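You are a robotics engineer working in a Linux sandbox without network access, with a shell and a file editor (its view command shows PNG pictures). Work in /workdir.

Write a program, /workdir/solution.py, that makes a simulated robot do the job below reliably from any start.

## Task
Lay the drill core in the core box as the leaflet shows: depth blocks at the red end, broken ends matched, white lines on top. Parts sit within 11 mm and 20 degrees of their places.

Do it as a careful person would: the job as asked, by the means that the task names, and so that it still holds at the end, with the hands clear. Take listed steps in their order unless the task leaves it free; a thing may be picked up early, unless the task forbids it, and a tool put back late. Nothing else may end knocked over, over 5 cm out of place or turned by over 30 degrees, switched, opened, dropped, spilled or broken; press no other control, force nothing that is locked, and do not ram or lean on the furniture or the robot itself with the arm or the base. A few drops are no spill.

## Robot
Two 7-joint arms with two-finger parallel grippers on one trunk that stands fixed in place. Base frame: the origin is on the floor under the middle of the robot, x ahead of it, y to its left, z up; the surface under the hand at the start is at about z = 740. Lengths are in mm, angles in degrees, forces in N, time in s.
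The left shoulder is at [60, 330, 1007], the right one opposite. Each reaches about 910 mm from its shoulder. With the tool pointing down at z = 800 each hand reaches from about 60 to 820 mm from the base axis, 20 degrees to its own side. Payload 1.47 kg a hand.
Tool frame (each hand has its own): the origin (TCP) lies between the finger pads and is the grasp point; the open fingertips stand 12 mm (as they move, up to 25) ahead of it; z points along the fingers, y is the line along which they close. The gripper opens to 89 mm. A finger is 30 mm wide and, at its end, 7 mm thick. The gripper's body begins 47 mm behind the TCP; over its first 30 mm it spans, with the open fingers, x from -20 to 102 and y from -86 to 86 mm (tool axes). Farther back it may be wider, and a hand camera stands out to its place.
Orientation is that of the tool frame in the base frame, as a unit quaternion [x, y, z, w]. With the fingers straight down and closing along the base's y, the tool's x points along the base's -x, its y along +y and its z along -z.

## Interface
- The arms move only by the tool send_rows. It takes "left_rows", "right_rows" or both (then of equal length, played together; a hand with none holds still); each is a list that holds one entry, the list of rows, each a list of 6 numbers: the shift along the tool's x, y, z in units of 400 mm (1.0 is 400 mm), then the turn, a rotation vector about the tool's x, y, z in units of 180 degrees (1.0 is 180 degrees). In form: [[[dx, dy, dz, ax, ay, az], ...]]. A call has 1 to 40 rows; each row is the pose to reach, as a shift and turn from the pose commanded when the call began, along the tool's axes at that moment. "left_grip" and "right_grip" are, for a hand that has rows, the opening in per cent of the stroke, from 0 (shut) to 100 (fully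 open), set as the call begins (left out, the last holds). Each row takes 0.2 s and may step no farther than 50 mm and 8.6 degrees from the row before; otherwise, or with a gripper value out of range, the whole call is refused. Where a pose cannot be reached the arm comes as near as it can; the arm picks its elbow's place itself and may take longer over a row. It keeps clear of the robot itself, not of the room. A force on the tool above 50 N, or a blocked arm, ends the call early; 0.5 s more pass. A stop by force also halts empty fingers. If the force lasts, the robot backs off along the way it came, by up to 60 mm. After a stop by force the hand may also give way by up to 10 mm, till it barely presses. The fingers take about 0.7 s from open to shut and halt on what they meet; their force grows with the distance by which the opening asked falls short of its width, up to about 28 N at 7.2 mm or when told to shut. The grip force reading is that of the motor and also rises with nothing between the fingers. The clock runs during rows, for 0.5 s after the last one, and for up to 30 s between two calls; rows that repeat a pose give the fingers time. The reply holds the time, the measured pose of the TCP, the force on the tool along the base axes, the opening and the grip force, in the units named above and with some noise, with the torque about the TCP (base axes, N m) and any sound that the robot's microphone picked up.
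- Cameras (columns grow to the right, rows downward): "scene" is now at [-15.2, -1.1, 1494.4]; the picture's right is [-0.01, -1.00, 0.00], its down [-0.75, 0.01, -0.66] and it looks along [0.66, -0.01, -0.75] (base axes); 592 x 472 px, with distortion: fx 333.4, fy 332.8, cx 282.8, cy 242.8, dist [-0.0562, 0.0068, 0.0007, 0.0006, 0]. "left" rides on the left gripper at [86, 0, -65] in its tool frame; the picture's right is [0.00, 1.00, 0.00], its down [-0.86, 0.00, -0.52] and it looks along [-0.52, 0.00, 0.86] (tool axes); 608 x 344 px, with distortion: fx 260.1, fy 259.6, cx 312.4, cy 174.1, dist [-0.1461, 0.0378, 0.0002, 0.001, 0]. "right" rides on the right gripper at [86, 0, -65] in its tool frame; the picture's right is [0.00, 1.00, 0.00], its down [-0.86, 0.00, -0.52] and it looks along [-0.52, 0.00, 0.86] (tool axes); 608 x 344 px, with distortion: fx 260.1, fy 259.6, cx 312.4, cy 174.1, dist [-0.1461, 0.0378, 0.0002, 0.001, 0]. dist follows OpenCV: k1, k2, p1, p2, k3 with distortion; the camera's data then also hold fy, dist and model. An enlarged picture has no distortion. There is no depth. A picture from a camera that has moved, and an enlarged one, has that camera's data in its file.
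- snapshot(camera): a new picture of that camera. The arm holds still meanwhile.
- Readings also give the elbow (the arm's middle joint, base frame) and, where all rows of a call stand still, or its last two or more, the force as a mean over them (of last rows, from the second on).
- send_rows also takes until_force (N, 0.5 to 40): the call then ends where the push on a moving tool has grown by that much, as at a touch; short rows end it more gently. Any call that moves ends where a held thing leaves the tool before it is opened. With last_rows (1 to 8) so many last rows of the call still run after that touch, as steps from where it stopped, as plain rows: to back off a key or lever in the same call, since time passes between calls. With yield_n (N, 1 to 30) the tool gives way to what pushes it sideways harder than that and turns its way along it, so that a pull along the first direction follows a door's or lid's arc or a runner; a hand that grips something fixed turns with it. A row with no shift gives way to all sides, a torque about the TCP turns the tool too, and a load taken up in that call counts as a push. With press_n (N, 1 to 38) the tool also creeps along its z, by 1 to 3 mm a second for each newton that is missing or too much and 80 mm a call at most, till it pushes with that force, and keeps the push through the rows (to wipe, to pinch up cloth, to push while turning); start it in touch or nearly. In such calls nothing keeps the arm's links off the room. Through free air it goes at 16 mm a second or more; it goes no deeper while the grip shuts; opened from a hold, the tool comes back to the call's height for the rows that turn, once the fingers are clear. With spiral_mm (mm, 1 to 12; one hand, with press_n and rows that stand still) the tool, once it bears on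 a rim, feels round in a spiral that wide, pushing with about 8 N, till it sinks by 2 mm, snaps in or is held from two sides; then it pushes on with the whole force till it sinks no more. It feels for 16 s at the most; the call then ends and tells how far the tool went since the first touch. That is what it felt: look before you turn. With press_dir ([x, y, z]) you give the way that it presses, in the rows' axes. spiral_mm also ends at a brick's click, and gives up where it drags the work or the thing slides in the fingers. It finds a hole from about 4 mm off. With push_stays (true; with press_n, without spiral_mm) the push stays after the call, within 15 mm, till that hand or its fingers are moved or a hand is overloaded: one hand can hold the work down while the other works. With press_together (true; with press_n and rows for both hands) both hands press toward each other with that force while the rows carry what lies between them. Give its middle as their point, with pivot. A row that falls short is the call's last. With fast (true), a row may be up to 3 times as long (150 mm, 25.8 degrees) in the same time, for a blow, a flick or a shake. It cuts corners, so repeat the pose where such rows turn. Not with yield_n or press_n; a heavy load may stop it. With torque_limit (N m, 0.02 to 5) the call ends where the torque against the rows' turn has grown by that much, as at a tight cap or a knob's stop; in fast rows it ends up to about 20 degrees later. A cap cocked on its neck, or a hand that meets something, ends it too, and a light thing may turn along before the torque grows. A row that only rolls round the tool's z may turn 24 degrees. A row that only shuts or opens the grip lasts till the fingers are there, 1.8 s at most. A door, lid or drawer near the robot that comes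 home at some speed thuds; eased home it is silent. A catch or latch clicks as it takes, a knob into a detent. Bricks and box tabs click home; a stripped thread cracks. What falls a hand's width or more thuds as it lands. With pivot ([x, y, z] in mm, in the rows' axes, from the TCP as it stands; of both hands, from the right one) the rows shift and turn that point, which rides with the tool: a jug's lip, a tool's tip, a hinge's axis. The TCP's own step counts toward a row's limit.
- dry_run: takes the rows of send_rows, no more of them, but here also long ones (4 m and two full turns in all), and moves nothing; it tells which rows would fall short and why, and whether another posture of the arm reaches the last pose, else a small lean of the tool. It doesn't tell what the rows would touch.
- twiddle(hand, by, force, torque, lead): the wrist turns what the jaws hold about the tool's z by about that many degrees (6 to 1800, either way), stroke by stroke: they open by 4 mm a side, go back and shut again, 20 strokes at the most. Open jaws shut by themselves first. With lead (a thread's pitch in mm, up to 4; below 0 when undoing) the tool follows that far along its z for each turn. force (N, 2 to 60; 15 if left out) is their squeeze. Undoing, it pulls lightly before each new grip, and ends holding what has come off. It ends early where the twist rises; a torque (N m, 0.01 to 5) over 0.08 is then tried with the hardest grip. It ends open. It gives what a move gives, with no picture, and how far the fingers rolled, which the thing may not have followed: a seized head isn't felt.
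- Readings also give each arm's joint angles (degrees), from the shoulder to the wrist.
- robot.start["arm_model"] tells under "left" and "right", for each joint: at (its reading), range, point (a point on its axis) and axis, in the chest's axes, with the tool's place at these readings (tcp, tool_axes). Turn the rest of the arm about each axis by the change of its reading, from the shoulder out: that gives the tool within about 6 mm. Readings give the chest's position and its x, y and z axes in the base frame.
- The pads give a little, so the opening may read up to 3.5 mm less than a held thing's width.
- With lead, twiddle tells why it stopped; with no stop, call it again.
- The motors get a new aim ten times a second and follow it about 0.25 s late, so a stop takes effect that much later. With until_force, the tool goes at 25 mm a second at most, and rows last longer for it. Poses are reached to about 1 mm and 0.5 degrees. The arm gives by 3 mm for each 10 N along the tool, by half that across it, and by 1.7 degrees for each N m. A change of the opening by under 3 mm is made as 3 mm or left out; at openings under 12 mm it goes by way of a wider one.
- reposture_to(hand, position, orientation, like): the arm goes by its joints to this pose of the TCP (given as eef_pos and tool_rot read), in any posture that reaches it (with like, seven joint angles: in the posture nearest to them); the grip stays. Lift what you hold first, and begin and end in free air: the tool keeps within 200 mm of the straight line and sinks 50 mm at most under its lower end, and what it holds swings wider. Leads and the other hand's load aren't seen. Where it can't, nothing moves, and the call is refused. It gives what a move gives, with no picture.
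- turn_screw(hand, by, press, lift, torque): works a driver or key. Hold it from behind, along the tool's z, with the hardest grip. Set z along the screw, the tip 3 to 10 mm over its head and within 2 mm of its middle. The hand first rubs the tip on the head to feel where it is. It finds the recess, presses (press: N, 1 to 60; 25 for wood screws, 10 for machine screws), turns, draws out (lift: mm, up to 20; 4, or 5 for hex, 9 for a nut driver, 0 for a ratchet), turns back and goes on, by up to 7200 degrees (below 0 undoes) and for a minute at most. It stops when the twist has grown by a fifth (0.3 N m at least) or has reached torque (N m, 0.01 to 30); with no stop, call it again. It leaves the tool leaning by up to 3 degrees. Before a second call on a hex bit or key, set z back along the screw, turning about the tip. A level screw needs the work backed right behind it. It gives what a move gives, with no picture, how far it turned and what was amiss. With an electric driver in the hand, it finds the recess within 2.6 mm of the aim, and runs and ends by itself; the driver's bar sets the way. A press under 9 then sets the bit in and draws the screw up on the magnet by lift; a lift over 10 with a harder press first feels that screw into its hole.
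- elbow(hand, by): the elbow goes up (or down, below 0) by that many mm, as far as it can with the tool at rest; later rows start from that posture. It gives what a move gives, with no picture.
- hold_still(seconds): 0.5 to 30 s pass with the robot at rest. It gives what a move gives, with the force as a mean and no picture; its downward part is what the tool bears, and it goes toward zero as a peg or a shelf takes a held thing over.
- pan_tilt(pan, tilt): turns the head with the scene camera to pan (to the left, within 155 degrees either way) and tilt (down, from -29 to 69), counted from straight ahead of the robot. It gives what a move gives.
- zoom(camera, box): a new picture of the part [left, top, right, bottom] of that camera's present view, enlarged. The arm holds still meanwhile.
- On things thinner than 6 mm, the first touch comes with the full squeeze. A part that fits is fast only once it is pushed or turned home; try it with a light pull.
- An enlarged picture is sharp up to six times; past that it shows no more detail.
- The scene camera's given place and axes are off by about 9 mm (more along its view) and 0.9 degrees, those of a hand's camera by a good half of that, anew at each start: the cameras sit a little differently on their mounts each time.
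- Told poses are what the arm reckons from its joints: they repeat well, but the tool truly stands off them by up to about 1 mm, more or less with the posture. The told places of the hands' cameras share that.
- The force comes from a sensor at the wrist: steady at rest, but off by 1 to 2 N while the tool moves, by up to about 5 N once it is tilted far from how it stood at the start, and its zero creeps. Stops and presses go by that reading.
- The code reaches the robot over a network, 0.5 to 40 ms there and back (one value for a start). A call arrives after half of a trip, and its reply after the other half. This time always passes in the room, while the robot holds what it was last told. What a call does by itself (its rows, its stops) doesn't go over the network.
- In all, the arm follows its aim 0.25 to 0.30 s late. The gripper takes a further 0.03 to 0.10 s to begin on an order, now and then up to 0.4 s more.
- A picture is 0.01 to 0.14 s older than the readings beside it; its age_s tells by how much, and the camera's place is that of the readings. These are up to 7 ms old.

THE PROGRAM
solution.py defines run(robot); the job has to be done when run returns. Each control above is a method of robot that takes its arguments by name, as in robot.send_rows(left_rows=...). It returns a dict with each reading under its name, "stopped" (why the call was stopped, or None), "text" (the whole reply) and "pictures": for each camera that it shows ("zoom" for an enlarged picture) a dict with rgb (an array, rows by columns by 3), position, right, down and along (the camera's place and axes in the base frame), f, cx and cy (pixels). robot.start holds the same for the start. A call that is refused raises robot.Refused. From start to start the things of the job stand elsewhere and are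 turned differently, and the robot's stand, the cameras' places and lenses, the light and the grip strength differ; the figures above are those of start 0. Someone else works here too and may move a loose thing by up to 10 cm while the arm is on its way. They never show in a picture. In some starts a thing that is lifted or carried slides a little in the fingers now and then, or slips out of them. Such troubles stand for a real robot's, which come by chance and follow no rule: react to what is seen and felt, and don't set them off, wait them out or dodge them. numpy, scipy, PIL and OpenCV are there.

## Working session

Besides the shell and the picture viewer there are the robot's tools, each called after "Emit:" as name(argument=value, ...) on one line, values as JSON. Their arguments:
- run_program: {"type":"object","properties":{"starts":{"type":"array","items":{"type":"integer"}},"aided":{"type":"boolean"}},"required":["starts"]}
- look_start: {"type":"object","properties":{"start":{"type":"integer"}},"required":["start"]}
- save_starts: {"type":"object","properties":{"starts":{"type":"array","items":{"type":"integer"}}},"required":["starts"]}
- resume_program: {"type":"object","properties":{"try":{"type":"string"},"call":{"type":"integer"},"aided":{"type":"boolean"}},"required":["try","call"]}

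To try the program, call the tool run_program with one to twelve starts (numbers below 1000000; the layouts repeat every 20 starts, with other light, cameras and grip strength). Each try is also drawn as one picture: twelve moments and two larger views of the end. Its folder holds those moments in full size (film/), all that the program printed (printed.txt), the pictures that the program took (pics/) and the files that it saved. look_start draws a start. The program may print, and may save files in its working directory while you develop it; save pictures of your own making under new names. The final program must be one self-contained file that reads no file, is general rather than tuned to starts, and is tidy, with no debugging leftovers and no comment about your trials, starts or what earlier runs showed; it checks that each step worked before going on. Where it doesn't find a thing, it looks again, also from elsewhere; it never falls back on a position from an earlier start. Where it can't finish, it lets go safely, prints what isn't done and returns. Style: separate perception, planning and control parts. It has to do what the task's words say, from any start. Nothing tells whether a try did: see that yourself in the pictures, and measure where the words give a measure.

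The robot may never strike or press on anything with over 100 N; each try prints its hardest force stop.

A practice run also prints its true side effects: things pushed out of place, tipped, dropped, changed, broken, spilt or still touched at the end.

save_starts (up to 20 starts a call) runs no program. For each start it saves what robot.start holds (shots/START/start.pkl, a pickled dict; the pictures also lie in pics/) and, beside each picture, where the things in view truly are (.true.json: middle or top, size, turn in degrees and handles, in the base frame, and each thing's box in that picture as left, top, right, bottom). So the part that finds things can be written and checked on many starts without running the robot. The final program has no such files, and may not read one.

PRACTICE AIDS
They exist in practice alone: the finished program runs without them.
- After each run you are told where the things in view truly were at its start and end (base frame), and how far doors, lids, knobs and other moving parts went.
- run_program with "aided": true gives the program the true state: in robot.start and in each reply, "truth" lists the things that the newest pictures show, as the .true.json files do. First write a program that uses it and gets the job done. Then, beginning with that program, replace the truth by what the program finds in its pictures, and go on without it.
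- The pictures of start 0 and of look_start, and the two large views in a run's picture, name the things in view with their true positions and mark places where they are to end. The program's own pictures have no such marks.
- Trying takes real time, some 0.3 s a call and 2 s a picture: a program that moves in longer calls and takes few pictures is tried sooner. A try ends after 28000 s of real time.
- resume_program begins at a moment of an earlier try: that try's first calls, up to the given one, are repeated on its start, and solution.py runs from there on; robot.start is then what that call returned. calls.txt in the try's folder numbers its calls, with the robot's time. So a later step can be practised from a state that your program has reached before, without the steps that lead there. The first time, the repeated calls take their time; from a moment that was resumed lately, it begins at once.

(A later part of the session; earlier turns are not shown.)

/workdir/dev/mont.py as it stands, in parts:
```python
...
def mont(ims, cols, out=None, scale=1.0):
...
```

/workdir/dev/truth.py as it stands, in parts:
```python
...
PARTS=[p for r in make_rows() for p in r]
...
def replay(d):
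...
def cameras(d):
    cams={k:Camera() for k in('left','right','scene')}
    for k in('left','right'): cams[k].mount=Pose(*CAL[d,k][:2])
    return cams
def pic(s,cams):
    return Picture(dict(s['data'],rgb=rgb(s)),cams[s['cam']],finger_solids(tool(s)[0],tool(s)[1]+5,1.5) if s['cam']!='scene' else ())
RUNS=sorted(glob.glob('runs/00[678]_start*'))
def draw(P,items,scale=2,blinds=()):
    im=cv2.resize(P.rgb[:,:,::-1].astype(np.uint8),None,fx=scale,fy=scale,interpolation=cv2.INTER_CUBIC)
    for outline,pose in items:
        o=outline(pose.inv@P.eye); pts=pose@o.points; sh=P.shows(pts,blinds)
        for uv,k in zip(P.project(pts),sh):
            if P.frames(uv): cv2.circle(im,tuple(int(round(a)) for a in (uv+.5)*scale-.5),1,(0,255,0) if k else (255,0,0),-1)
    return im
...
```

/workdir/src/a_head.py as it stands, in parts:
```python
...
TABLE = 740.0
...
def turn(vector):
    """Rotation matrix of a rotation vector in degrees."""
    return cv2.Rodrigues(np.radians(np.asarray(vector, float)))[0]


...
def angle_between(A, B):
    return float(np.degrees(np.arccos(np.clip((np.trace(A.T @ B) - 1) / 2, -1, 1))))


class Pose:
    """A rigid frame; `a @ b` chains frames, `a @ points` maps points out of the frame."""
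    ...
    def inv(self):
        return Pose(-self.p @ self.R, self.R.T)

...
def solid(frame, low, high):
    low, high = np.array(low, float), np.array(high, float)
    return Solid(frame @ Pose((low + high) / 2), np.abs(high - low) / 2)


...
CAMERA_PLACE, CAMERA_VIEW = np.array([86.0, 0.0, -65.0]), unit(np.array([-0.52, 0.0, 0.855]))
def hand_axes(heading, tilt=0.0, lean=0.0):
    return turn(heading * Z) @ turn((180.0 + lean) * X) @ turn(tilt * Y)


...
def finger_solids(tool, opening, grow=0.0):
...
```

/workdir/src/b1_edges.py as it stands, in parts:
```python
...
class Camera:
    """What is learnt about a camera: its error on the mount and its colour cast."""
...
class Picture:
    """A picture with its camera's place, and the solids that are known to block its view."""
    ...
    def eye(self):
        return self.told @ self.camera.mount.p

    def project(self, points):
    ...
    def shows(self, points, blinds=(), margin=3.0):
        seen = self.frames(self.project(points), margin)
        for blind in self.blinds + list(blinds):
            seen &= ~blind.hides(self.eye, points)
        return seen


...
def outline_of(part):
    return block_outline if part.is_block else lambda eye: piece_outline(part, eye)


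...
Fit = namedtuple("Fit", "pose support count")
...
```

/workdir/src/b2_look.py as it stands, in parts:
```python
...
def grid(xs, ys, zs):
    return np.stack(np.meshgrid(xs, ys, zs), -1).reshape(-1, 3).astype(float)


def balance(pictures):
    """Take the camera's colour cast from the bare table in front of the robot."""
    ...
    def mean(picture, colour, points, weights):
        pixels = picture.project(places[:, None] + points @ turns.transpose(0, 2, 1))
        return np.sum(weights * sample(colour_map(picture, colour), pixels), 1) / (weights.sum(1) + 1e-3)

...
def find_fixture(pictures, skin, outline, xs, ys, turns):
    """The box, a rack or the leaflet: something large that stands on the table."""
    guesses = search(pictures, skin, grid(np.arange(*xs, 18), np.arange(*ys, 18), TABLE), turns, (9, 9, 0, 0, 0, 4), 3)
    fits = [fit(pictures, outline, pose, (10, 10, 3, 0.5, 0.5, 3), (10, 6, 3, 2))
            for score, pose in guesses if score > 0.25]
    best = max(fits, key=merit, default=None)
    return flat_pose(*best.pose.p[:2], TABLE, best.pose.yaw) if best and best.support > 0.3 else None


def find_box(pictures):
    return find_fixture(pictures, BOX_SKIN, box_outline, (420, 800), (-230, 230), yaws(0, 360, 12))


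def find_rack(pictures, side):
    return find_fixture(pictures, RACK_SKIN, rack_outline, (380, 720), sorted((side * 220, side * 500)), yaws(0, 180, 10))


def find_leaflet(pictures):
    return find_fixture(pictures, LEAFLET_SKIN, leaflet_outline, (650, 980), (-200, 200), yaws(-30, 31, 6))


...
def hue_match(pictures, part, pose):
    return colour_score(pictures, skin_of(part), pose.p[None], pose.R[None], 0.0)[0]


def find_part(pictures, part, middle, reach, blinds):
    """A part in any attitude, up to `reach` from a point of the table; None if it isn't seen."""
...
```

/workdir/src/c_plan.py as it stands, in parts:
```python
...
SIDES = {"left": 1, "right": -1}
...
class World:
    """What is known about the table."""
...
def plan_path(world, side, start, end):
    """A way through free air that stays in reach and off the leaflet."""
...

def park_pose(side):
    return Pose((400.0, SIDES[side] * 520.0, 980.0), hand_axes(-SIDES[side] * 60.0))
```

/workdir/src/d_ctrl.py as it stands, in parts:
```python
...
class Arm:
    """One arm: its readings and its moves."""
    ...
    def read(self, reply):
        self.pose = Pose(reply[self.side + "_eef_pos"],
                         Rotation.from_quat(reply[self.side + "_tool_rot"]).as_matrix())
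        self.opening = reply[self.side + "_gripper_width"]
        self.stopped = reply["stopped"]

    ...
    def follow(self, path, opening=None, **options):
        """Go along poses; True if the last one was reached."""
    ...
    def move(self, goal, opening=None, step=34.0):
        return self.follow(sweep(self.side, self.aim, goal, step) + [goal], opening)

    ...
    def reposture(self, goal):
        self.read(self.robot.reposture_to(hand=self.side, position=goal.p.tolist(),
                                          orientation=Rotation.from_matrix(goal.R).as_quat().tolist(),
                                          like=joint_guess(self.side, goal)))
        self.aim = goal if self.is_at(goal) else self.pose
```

View /workdir/v/a.png

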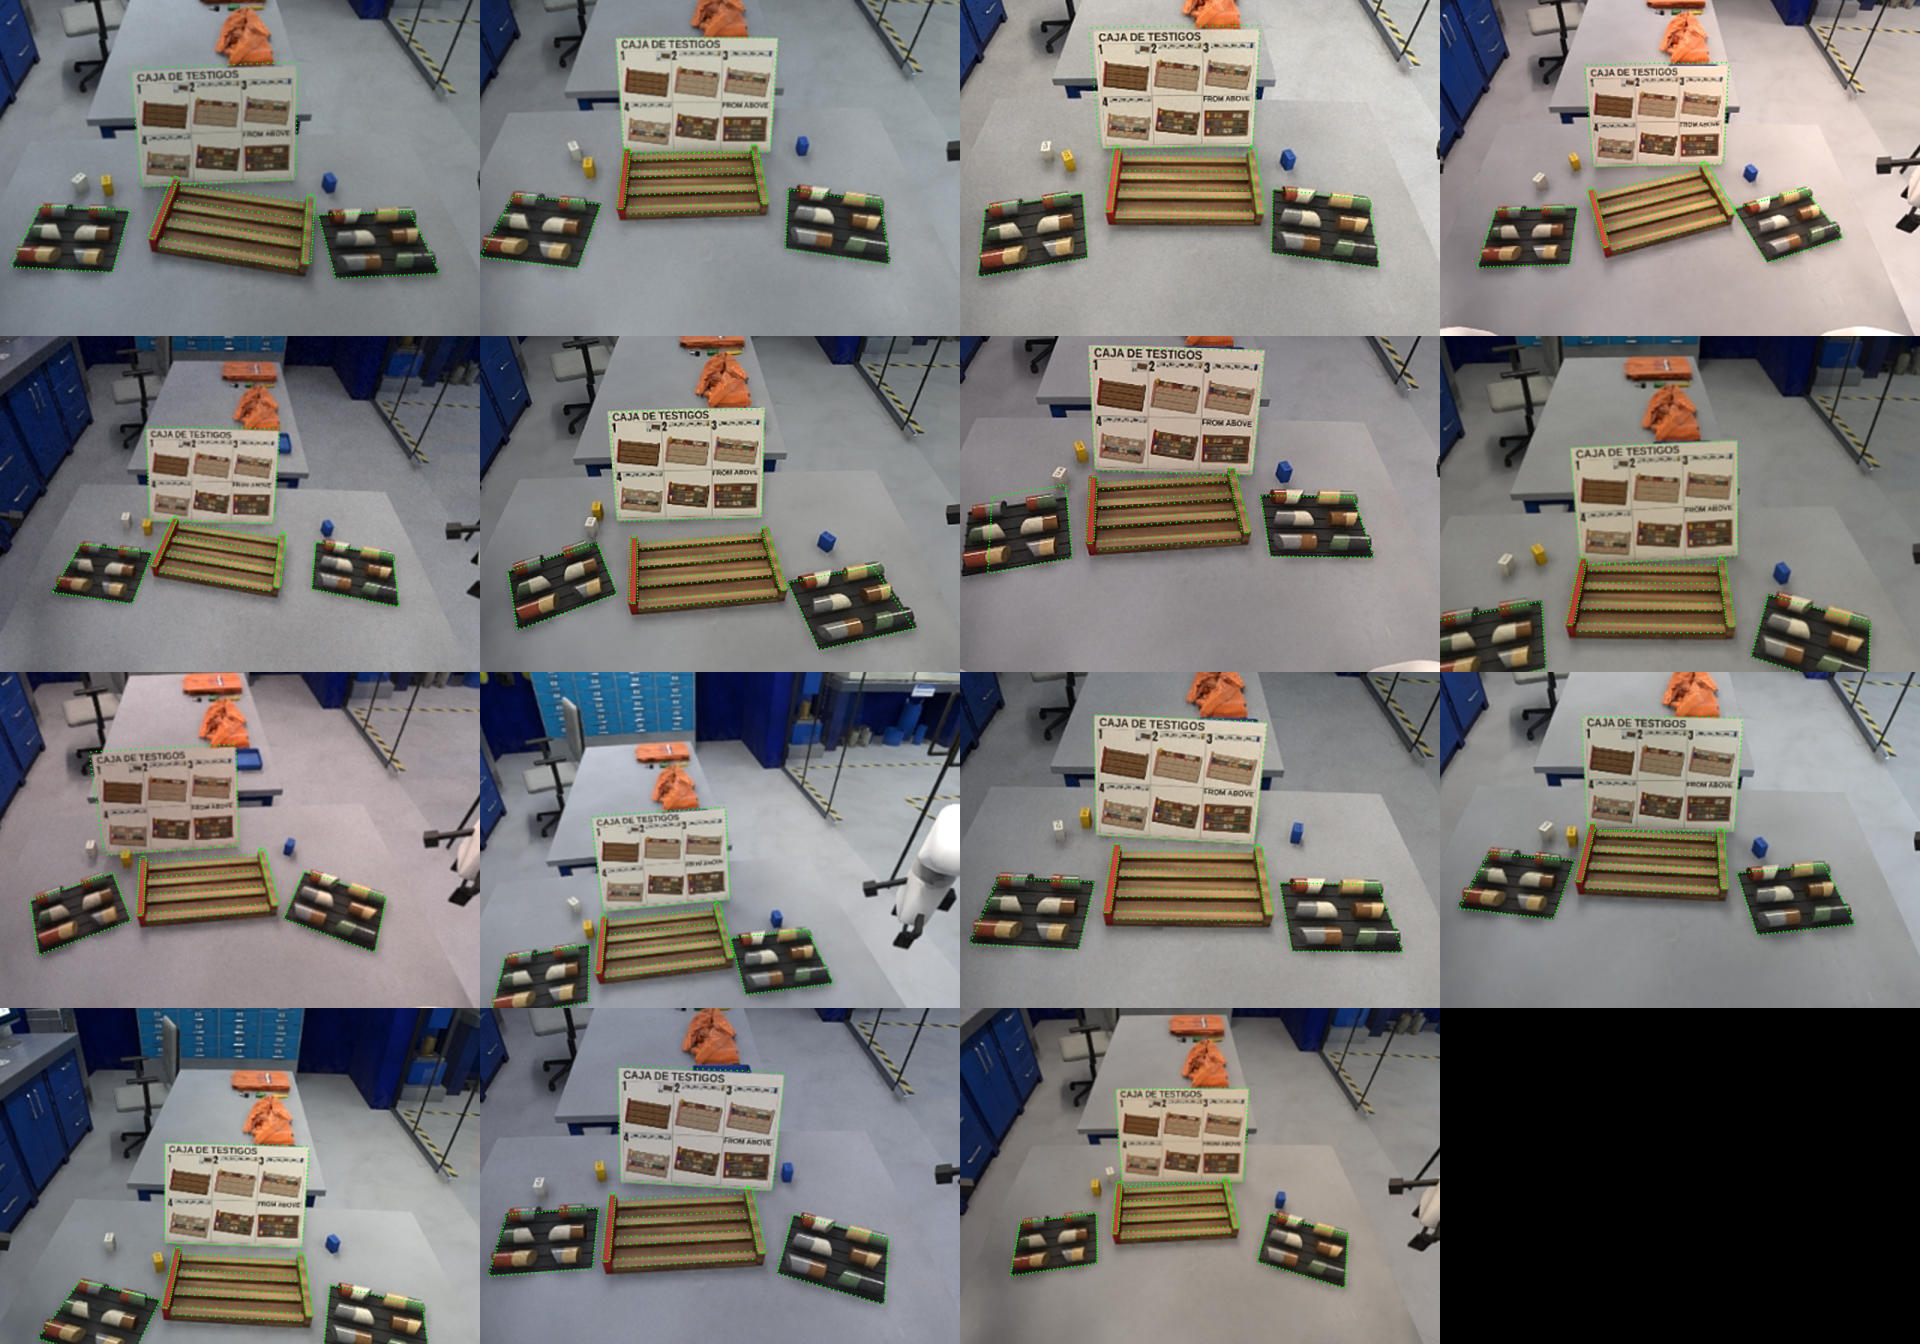

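```bash
cd /workdir && sed -i 's/(9, 9, 0, 0, 0, 4), 3)/(9, 9, 0, 0, 0, 4), 8)/' src/b2_look.py && cat > dev/t_parts.py <<'E'
from truth import *
R=[];bad=[]
for d in RUNS:
    cams=cameras(d); S=list(replay(d)); t0=time.time()
    for side,sg in(('left',1),('right',-1)):
        ss=[s for s in S if s['cam']==side]; balance([pic(s,cams) for s in ss[:4]]); s=ss[4]; P=pic(s,cams)
        for p in PARTS:
            T=s['poses'][p]; here=T.p[1]*sg>0
            f=find_part([P],p,(640,sg*360),260,[])
            if not here:
                if f: print(d,side,'FALSE',p.name,f.pose.p,f.support,f.count); bad.append((P,p,f))
                continue
            if f is None: print(d,'MISS',p.name,P.shows(T.p[None])); bad.append((P,p,Fit(T,0,0))); continue
            e=T.inv@f.pose; a=angle_between(np.eye(3),e.R)
            if p.is_block: a=min(angle_between(turn(180*v),e.R) for v in(0*Z,X,Y,Z))
            R.append(np.r_[p.is_block,f.pose.p-T.p,a,f.support,f.count,hue_match([P],p,f.pose)])
            if np.linalg.norm(e.p)>9 or a>10: print(d,'OFF',p.name,R[-1]); bad.append((P,p,f))
print(time.time()-t0)
R=np.array(R)
for k in(0,1): r=R[R[:,0]==k]; print(len(r),r.mean(0),r.std(0),r.min(0))
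ims=[]
for P,p,f in bad[:16]:
    im=draw(P,[(outline_of(p),f.pose)],3); u,v=(P.project(f.pose.p)*3).astype(int); im=cv2.copyMakeBorder(im,200,200,200,200,0)[max(v,0):v+400,max(u,0):u+400].copy(); cv2.putText(im,p.name,(5,20),0,.6,(0,255,255),2); ims.append(im)
if ims: mont(ims,4,'v/a.png')
E
python dev/t_parts.py
```

```text
runs/006_start0 left FALSE red-cream piece [538.42 419.04 765.  ] 0.5671388831083309 139
runs/006_start0 left FALSE grey-cream piece [785.58 184.23 761.02] 0.5444696028121383 84
runs/006_start0 right FALSE yellow block [ 495.36 -341.82  758.41] 0.5837731176062294 61
runs/006_start0 right FALSE cream-brown piece [ 496.01 -320.71  763.77] 0.7164866406968607 86
runs/006_start0 OFF blue block [ 1.    8.13  0.57 -8.2  78.48  0.69 58.    0.84]
runs/006_start0 right FALSE white block [ 559.83 -296.53  768.28] 0.6350528930867004 58
runs/006_start0 right FALSE red-grey piece [ 638.71 -282.04  754.53] 0.5683949947043518 109
runs/006_start0 right FALSE cream-green piece [ 642.23 -446.6   754.52] 0.5363710728013964 86
runs/007_start1 left FALSE brown-tan piece [483.01 416.37 804.25] 0.6726908633750994 111
runs/007_start1 left FALSE red-cream piece [477.07 440.72 768.85] 0.5070988279395081 85
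runs/007_start1 left FALSE green-black piece [570.45 294.55 759.66] 0.5041389488963557 86
runs/007_start1 right FALSE yellow block [ 523.09 -393.61  749.54] 0.7417963745954432 61
runs/007_start1 right FALSE cream-brown piece [ 799.77 -195.98  785.55] 0.5881519342397692 103
runs/007_start1 OFF blue block [  1.   -11.27   1.69  14.94   2.98   0.86  58.     0.89]
runs/007_start1 right FALSE grey-tan piece [ 598.23 -380.89  775.33] 0.5867415022107337 112
runs/007_start1 right FALSE white block [ 856.84 -220.45  788.71] 0.5770438849015561 66
runs/007_start1 right FALSE cream-green piece [ 808.03 -189.92  786.51] 0.5046385840013277 85
runs/007_start3 OFF yellow block [ 1.    0.78  0.69 -2.95 71.2   0.58 63.    0.58]
runs/007_start3 OFF tan-red piece [ 0.   -3.85  5.17 -2.75 10.33  0.88 82.    0.75]
runs/007_start3 left FALSE red-cream piece [403.6  388.23 758.98] 0.6294638251313314 69
runs/007_start3 left FALSE brown-grey piece [487.38 247.35 771.19] 0.5199437459535597 99
runs/007_start3 OFF white block [   1.    103.4  -138.62   45.61   86.76    0.54   70.      0.7 ]
runs/007_start3 left FALSE green-black piece [490.87 443.5  756.64] 0.6085453084757575 89
runs/007_start3 right FALSE yellow block [ 507.54 -383.69  758.47] 0.6911273852024156 61
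runs/007_start3 right FALSE cream-brown piece [ 505.79 -406.45  767.82] 0.633164750159552 139
runs/007_start3 OFF blue block [  1.   -10.23   0.56  22.93   5.92   0.75  58.     0.88]
runs/007_start3 right FALSE grey-tan piece [ 579.38 -359.95  769.77] 0.5382656013179503 111
runs/007_start3 right FALSE white block [ 838.11 -195.63  775.29] 0.6699007224990611 72
runs/007_start3 right FALSE red-grey piece [ 599.88 -252.67  774.64] 0.6221759595173578 86
runs/007_start3 right FALSE cream-green piece [ 572.22 -435.66  763.66] 0.5784027200747571 99
runs/007_start5 left FALSE brown-grey piece [482.75 272.46 748.6 ] 0.5052507290448903 109
runs/007_start5 left FALSE grey-cream piece [485.97 309.34 768.31] 0.5040321590955406 136
runs/007_start5 left FALSE green-black piece [520.06 447.42 763.88] 0.6114762006140158 86
runs/007_start5 right FALSE yellow block [ 560.35 -419.42  756.93] 0.6091538284884972 61
runs/007_start5 OFF red-cream piece [  0.   -22.35   1.53  37.53 175.68   0.54  86.     0.51]
runs/007_start5 right FALSE cream-brown piece [ 552.21 -380.76  788.86] 0.5679306408134291 112
runs/007_start5 right FALSE grey-tan piece [ 563.07 -456.72  760.31] 0.5515746718348783 111
runs/007_start5 right FALSE white block [ 463.65 -314.29  775.88] 0.6802143774531497 61
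runs/007_start5 right FALSE red-grey piece [ 575.13 -249.2   783.5 ] 0.6890269257761266 86
runs/007_start5 MISS grey-cream piece [ True]
runs/007_start5 right FALSE cream-green piece [ 599.21 -421.38  788.29] 0.528932232636128 86
runs/007_start7 left FALSE red-cream piece [504.53 433.66 767.36] 0.6159169095619793 86
runs/007_start7 left FALSE brown-grey piece [531.38 285.83 800.67] 0.621811854235937 86
runs/007_start7 OFF white block [ 1.    4.38  1.63 -2.9  78.21  0.84 58.    0.93]
runs/007_start7 left FALSE grey-cream piece [585.98 346.33 754.21] 0.5202447776013376 136
runs/007_start7 left FALSE green-black piece [599.41 294.61 762.78] 0.5632909217980635 85
runs/007_start7 right FALSE yellow block [ 539.88 -326.23  804.93] 0.578442724843528 61
runs/007_start7 right FALSE cream-brown piece [ 580.64 -438.19  772.43] 0.6528811588994352 109
runs/007_start7 right FALSE grey-tan piece [ 660.68 -402.71  763.3 ] 0.5938998702874819 86
runs/007_start7 right FALSE white block [ 610.16 -295.32  783.96] 0.6790592226462281 63
runs/007_start7 right FALSE cream-green piece [ 651.08 -465.53  766.86] 0.5140029764062262 113
runs/007_start7 OFF green-black piece [  0.    -0.95   6.57  14.07  10.42   0.7  137.     0.81]
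runs/008_start10 OFF yellow block [ 1.   10.49 -2.58 -7.63 80.39  0.8  58.    0.88]
runs/008_start10 left FALSE brown-tan piece [480.29 375.64 761.02] 0.5295079277355496 110
runs/008_start10 left FALSE red-cream piece [481.96 371.25 760.51] 0.535050745229153 110
runs/008_start10 left FALSE tan-green piece [510.56 382.85 779.86] 0.5223366563254984 83
runs/008_start10 left FALSE green-black piece [657.16 295.73 800.78] 0.5617717681534856 75
runs/008_start10 right FALSE yellow block [ 495.99 -404.9   776.89] 0.6318876240090427 78
runs/008_start10 OFF red-cream piece [  0.     0.67  -1.92   8.81   7.     0.85 111.     0.9 ]
runs/008_start10 right FALSE cream-brown piece [ 394.37 -316.58  755.1 ] 0.7107058999422812 86
runs/008_start10 OFF blue block [ 1.   -2.17 -4.42 -6.69 90.58  0.61 61.    0.93]
runs/008_start10 right FALSE grey-tan piece [ 568.08 -378.64  780.27] 0.5096786539485122 83
runs/008_start10 right FALSE white block [ 462.7  -277.48  756.5 ] 0.6597475763479559 61
runs/008_start10 right FALSE red-grey piece [ 521.79 -266.86  814.77] 0.56082898849787 86
runs/008_start10 right FALSE cream-green piece [ 561.02 -404.97  762.85] 0.5559297173421837 109
runs/008_start12 left FALSE brown-tan piece [531.09 273.98 772.84] 0.5641685416700039 86
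runs/008_start12 left FALSE red-cream piece [473.35 404.45 767.55] 0.5535073924847053 86
runs/008_start12 left FALSE tan-green piece [499.95 408.14 766.49] 0.507862297318459 86
runs/008_start12 left FALSE grey-cream piece [544.52 310.11 752.92] 0.5247373000738249 85
runs/008_start12 left FALSE green-black piece [612.13 299.63 751.08] 0.5307729643078507 85
runs/008_start12 right FALSE yellow block [ 589.63 -392.53  756.89] 0.6549813632271223 61
runs/008_start12 right FALSE cream-brown piece [ 767.36 -202.82  797.91] 0.5540143501607853 130
runs/008_start12 OFF blue block [ 1.    4.69  1.6  -4.27 11.13  0.67 58.    0.92]
runs/008_start12 right FALSE grey-tan piece [ 658.47 -367.07  765.53] 0.5996830081617374 138
runs/008_start12 right FALSE white block [ 582.54 -268.64  805.96] 0.7292516583031478 34
runs/008_start12 right FALSE cream-green piece [ 662.44 -414.5   756.18] 0.5531218668043898 81
runs/008_start12 OFF green-black piece [  0.   116.83 -35.27 -13.98 130.74   0.59  72.     0.73]
runs/008_start13 left FALSE brown-tan piece [451.65 401.26 766.73] 0.5905790252101537 104
runs/008_start13 left FALSE red-cream piece [454.03 389.26 765.75] 0.637874394550381 75
runs/008_start13 left FALSE grey-cream piece [522.27 302.68 755.97] 0.5270790017240241 86
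runs/008_start13 left FALSE green-black piece [590.6  285.51 762.03] 0.5353366354309633 86
runs/008_start13 right FALSE yellow block [ 464.52 -298.5   753.36] 0.5994871793690186 78
runs/008_start13 right FALSE cream-brown piece [ 794.59 -222.24  787.26] 0.5221582084981226 109
runs/008_start13 right FALSE green-red piece [ 798.02 -216.3   802.56] 0.6020302615736982 68
runs/008_start13 right FALSE white block [ 859.64 -235.73  762.38] 0.6591335013957874 48
runs/008_start13 right FALSE red-grey piece [ 614.03 -311.11  764.94] 0.5151457700673265 138
runs/008_start15 left FALSE brown-tan piece [473.26 393.37 756.87] 0.5805943963974153 75
runs/008_start15 left FALSE red-cream piece [475.19 388.79 760.01] 0.5481456873301483 86
runs/008_start15 OFF white block [ 1.    4.48 -1.59 -1.4  79.03  0.84 78.    0.93]
runs/008_start15 left FALSE grey-cream piece [777.55 270.53 785.9 ] 0.5352496611307478 83
runs/008_start15 left FALSE green-black piece [633.91 298.98 765.44] 0.5313740358666089 86
runs/008_start15 right FALSE yellow block [ 492.35 -292.06  795.17] 0.6445151216372711 61
runs/008_start15 right FALSE cream-brown piece [ 489.42 -425.9   759.76] 0.5421793257009668 81
runs/008_start15 right FALSE grey-tan piece [ 570.44 -438.42  781.8 ] 0.5822498621317613 84
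runs/008_start15 right FALSE white block [ 514.29 -258.39  771.92] 0.5865894796332405 63
runs/008_start15 right FALSE red-grey piece [ 636.95 -311.79  755.34] 0.599357070548143 137
runs/008_start16 left FALSE brown-tan piece [519.86 258.41 777.88] 0.5434981523695407 86
runs/008_start16 left FALSE red-cream piece [480.52 377.53 768.65] 0.5411138958822622 111
runs/008_start16 left FALSE brown-grey piece [534.73 238.61 771.33] 0.6036256653999881 86
runs/008_start16 OFF red-grey piece [  0.     2.59   4.66  -7.36   6.3    0.9  112.     0.82]
runs/008_start16 left FALSE green-black piece [576.24 425.55 767.97] 0.5780584483187126 86
runs/008_start16 right FALSE cream-brown piece [ 521.84 -385.97  768.57] 0.5894640655639105 86
runs/008_start16 right FALSE grey-tan piece [ 592.47 -339.49  769.25] 0.531349970853442 112
runs/008_start16 right FALSE green-red piece [ 828.33 -191.81  769.95] 0.5253620806585002 103
runs/008_start16 right FALSE white block [ 813.51 -239.76  812.37] 0.6228730781981988 49
runs/008_start16 right FALSE cream-green piece [ 590.95 -381.29  770.7 ] 0.5889703487058011 112
runs/008_start16 OFF green-black piece [ 0.    2.46 18.29 -3.96 94.74  0.55 96.    0.83]
runs/008_start17 OFF green-red piece [  0.     0.27   2.41  13.11  12.2    0.82 109.     0.87]
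runs/008_start17 OFF red-grey piece [  0.    -1.34  -6.25  17.44   5.21   0.73 137.     0.62]
runs/008_start17 left FALSE green-black piece [572.3  262.55 769.13] 0.5312904934026811 86
runs/008_start17 right FALSE yellow block [ 537.92 -398.06  754.23] 0.6036943566310986 61
runs/008_start17 right FALSE cream-brown piece [ 467.54 -295.79  769.79] 0.746287974248274 112
runs/008_start17 right FALSE grey-tan piece [ 608.74 -369.91  761.47] 0.6680669207825655 85
runs/008_start17 right FALSE white block [ 477.96 -275.98  772.86] 0.6875449330313056 63
runs/008_start17 right FALSE red-grey piece [ 604.19 -250.31  784.27] 0.5306723710614203 86
runs/008_start17 right FALSE cream-green piece [ 605.17 -407.11  782.81] 0.5143617603033722 112
runs/008_start18 left FALSE red-cream piece [538.52 427.83 782.61] 0.522586230322858 111
runs/008_start18 left FALSE tan-green piece [560.31 426.3  770.91] 0.5560452957276467 85
runs/008_start18 left FALSE green-black piece [584.29 453.28 759.78] 0.5575693828120719 86
runs/008_start18 right FALSE yellow block [ 575.76 -377.13  756.62] 0.6611270055483097 61
runs/008_start18 OFF blue block [ 1.   -9.24 -1.53 18.37  4.63  0.74 58.    0.86]
runs/008_start18 right FALSE grey-tan piece [ 641.04 -343.92  762.16] 0.603903637902576 112
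runs/008_start18 right FALSE white block [ 502.45 -264.92  799.75] 0.6167195918510542 63
runs/008_start18 right FALSE red-grey piece [ 624.95 -230.07  763.  ] 0.5823140501639662 109
runs/008_start18 right FALSE cream-green piece [ 647.47 -386.06  759.49] 0.6039770436717059 110
runs/008_start19 left FALSE brown-tan piece [456.46 398.94 791.75] 0.6489309239211404 98
runs/008_start19 left FALSE red-cream piece [450.38 418.9  765.4 ] 0.5629535519376582 95
runs/008_start19 left FALSE tan-green piece [482.62 396.33 776.74] 0.5019803641396307 111
runs/008_start19 left FALSE green-black piece [550.48 428.52 758.19] 0.5805410056716879 99
runs/008_start19 right FALSE yellow block [ 526.15 -386.01  777.16] 0.6230315529297157 61
runs/008_start19 right FALSE cream-brown piece [ 479.56 -275.81  767.16] 0.7719769542261553 86
runs/008_start19 right FALSE grey-tan piece [ 598.74 -382.9   763.74] 0.5986109275397101 86
runs/008_start19 right FALSE white block [ 487.42 -268.72  763.44] 0.6828605604189415 58
runs/008_start19 right FALSE red-grey piece [ 623.51 -264.97  777.93] 0.5832662789965143 86
runs/008_start19 right FALSE cream-green piece [ 585.1  -450.78  755.59] 0.528370609539814 93
runs/008_start2 left FALSE red-cream piece [511.44 391.69 761.22] 0.5649962541715027 108
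runs/008_start2 left FALSE brown-grey piece [561.53 256.12 802.52] 0.5344078248325456 84
runs/008_start2 right FALSE yellow block [ 454.92 -295.43  759.88] 0.7331474453400602 61
runs/008_start2 right FALSE cream-brown piece [ 809.02 -219.04  754.49] 0.5077276225712145 86
runs/008_start2 OFF blue block [ 1.    6.06 -0.07 -5.02 78.16  0.75 78.    0.85]
runs/008_start2 right FALSE green-red piece [ 791.08 -187.83  755.69] 0.5152183869857275 123
runs/008_start2 right FALSE white block [ 538.6  -285.55  804.53] 0.6808296595452163 61
runs/008_start2 right FALSE red-grey piece [ 606.33 -298.95  776.44] 0.5362318339853775 137
runs/008_start2 right FALSE cream-green piece [ 541.94 -455.89  757.61] 0.5945179304739241 84
runs/008_start6 left FALSE brown-tan piece [452.67 417.61 763.45] 0.6040010217376761 109
runs/008_start6 left FALSE brown-grey piece [527.92 270.24 765.6 ] 0.5411418990923573 83
runs/008_start6 OFF red-grey piece [  0.     0.81  -5.79  16.87   4.55   0.77 139.     0.56]
runs/008_start6 left FALSE grey-cream piece [768.64 224.32 807.26] 0.5480098998051014 93
runs/008_start6 left FALSE green-black piece [547.98 462.63 765.46] 0.5265655019720673 86
runs/008_start6 right FALSE yellow block [ 463.74 -302.64  756.91] 0.6325879503521329 78
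runs/008_start6 right FALSE cream-brown piece [ 489.87 -429.42  764.29] 0.6367474579780806 139
runs/008_start6 right FALSE grey-tan piece [ 575.64 -421.47  776.53] 0.514061342365729 86
runs/008_start6 right FALSE green-red piece [ 851.42 -170.32  763.93] 0.6183817762061942 58
runs/008_start6 right FALSE white block [ 849.73 -208.75  779.35] 0.70704302021669 67
runs/008_start6 right FALSE red-grey piece [ 622.55 -319.13  782.78] 0.5346626914315676 86
runs/008_start6 right FALSE cream-green piece [ 556.41 -451.76  761.72] 0.5909419795595424 112
14.768742084503174
179 [  0.     0.24   0.04   0.21   4.4    0.89 117.55   0.85] [ 0.    8.97  3.43  4.68 17.51  0.07 13.58  0.1 ] [  0.   -22.35 -35.27 -13.98   0.29   0.54  67.     0.49]
45 [ 1.    3.59 -3.71  0.47 15.75  0.83 72.22  0.88] [ 0.   15.61 20.39  9.23 30.18  0.1   8.79  0.08] [   1.    -11.27 -138.62   -8.2     0.23    0.54   58.      0.58]
```

```bash
cd /workdir && python - <<'E'
s=open('src/c_plan.py').read()
s=s.replace("return Pose((400.0, SIDES[side] * 520.0, 980.0), hand_axes(-SIDES[side] * 60.0))","return Pose((440.0, SIDES[side] * 610.0, 900.0), hand_axes(0.0))")
s=s.replace('''def park_pose(side):''','''def view_pose(target, heading, tilt, distance):
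    """The tool's pose from which the hand's camera looks at a point."""
    R = hand_axes(heading, tilt)
    return Pose(target - R @ (CAMERA_PLACE + distance * CAMERA_VIEW), R)


def park_pose(side):''')
open('src/c_plan.py','w').write(s)
E
cat > dev/survey_job.py <<'E'
def run(robot):
    world = World(); arms = {s: Arm(robot, s) for s in SIDES}; cams = {k: Camera() for k in ("scene", "left", "right")}
    def q(a): return np.round(robot.last[a.side + "_joint angles"]).astype(int).tolist()
    for s, a in arms.items():
        a.reposture(Pose((520, SIDES[s]*420, 980), hand_axes(0))); q0 = q(a); a.move(park_pose(s)); print(s, q0, q(a))
    r = robot.pan_tilt(pan=0, tilt=52); print(list(r.get("pictures", {})))
    wide = Picture(robot.snapshot(camera="scene")["pictures"]["scene"], cams["scene"]); balance([wide])
    world.box = find_box([wide]); world.leaflet = solid(find_leaflet([wide]) @ Pose(R=turn(30*Y)), (0,-212,0), (130,212,304))
    racks = [find_rack([wide], k) for k in (1, -1)]
    def zoom(middle, reach):
        px = wide.project(grid(middle[0] + np.array([-reach, reach]), middle[1] + np.array([-reach, reach]), (TABLE, TABLE + 50)))
        box = np.r_[np.maximum(px.min(0), 0), np.minimum(px.max(0), wide.size)]
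        return Picture(robot.zoom(camera="scene", box=box.round().astype(int).tolist())["pictures"]["zoom"], cams["scene"])
    def hand(a):
        return Picture(robot.snapshot(camera=a.side)["pictures"][a.side], cams[a.side], finger_solids(a.pose, a.opening + 5, 1.5))
    def travel(a, goal, opening=None):
        return a.follow(plan_path(world, a.side, a.aim, goal) + [goal], opening)
    zoom(world.box.p, 190)
    for rack in racks: zoom(rack.p + [80, 0, 0], 230)
    for (s, a), rack in zip(arms.items(), racks):
        sg = SIDES[s]
        for heading, tilt, off, d in ((-90,0,140,220),(-90,31,60,270),(0,20,0,270),(90,0,0,250)):
            travel(a, view_pose(world.box.p + [-20, sg*off, 25], sg*heading, tilt, d)); hand(a); print(q(a), end=" ")
        travel(a, view_pose(rack.p + [70, 0, 25], -sg*90, 25, 300)); hand(a); print(q(a))
        travel(a, view_pose(rack.p + [60, 0, 25], 0, 20, 300)); hand(a); print(q(a))
        for k in range(2):
            for goal in (Pose((560, sg*330, 850), hand_axes(90)), Pose((690, sg*20, 860), hand_axes(-90)), Pose((540, -sg*50, 860), hand_axes(-sg*90)), Pose((560, sg*400, 850), hand_axes(-90))):
                travel(a, goal)
            print("loop", q(a), robot.last[s + "_elbow"], robot.last["time_s"])
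        try:
            p0 = a.pose.p; a.read(robot.elbow(hand=s, by=150)); print("elbow", q(a), robot.last[s + "_elbow"], a.pose.p - p0, robot.last["time_s"], robot.last["text"][:200].replace("\n", "|"))
        except robot.Refused as e: print(e)
        a.aim = a.pose; travel(a, park_pose(s)); print("park", q(a))
    print("END")
E
cat src/a_head.py src/b1_edges.py src/b2_look.py src/c_plan.py src/d_ctrl.py dev/survey_job.py dev/logger.py > solution.py; python -c "import solution"
```

```text
(no output)
```

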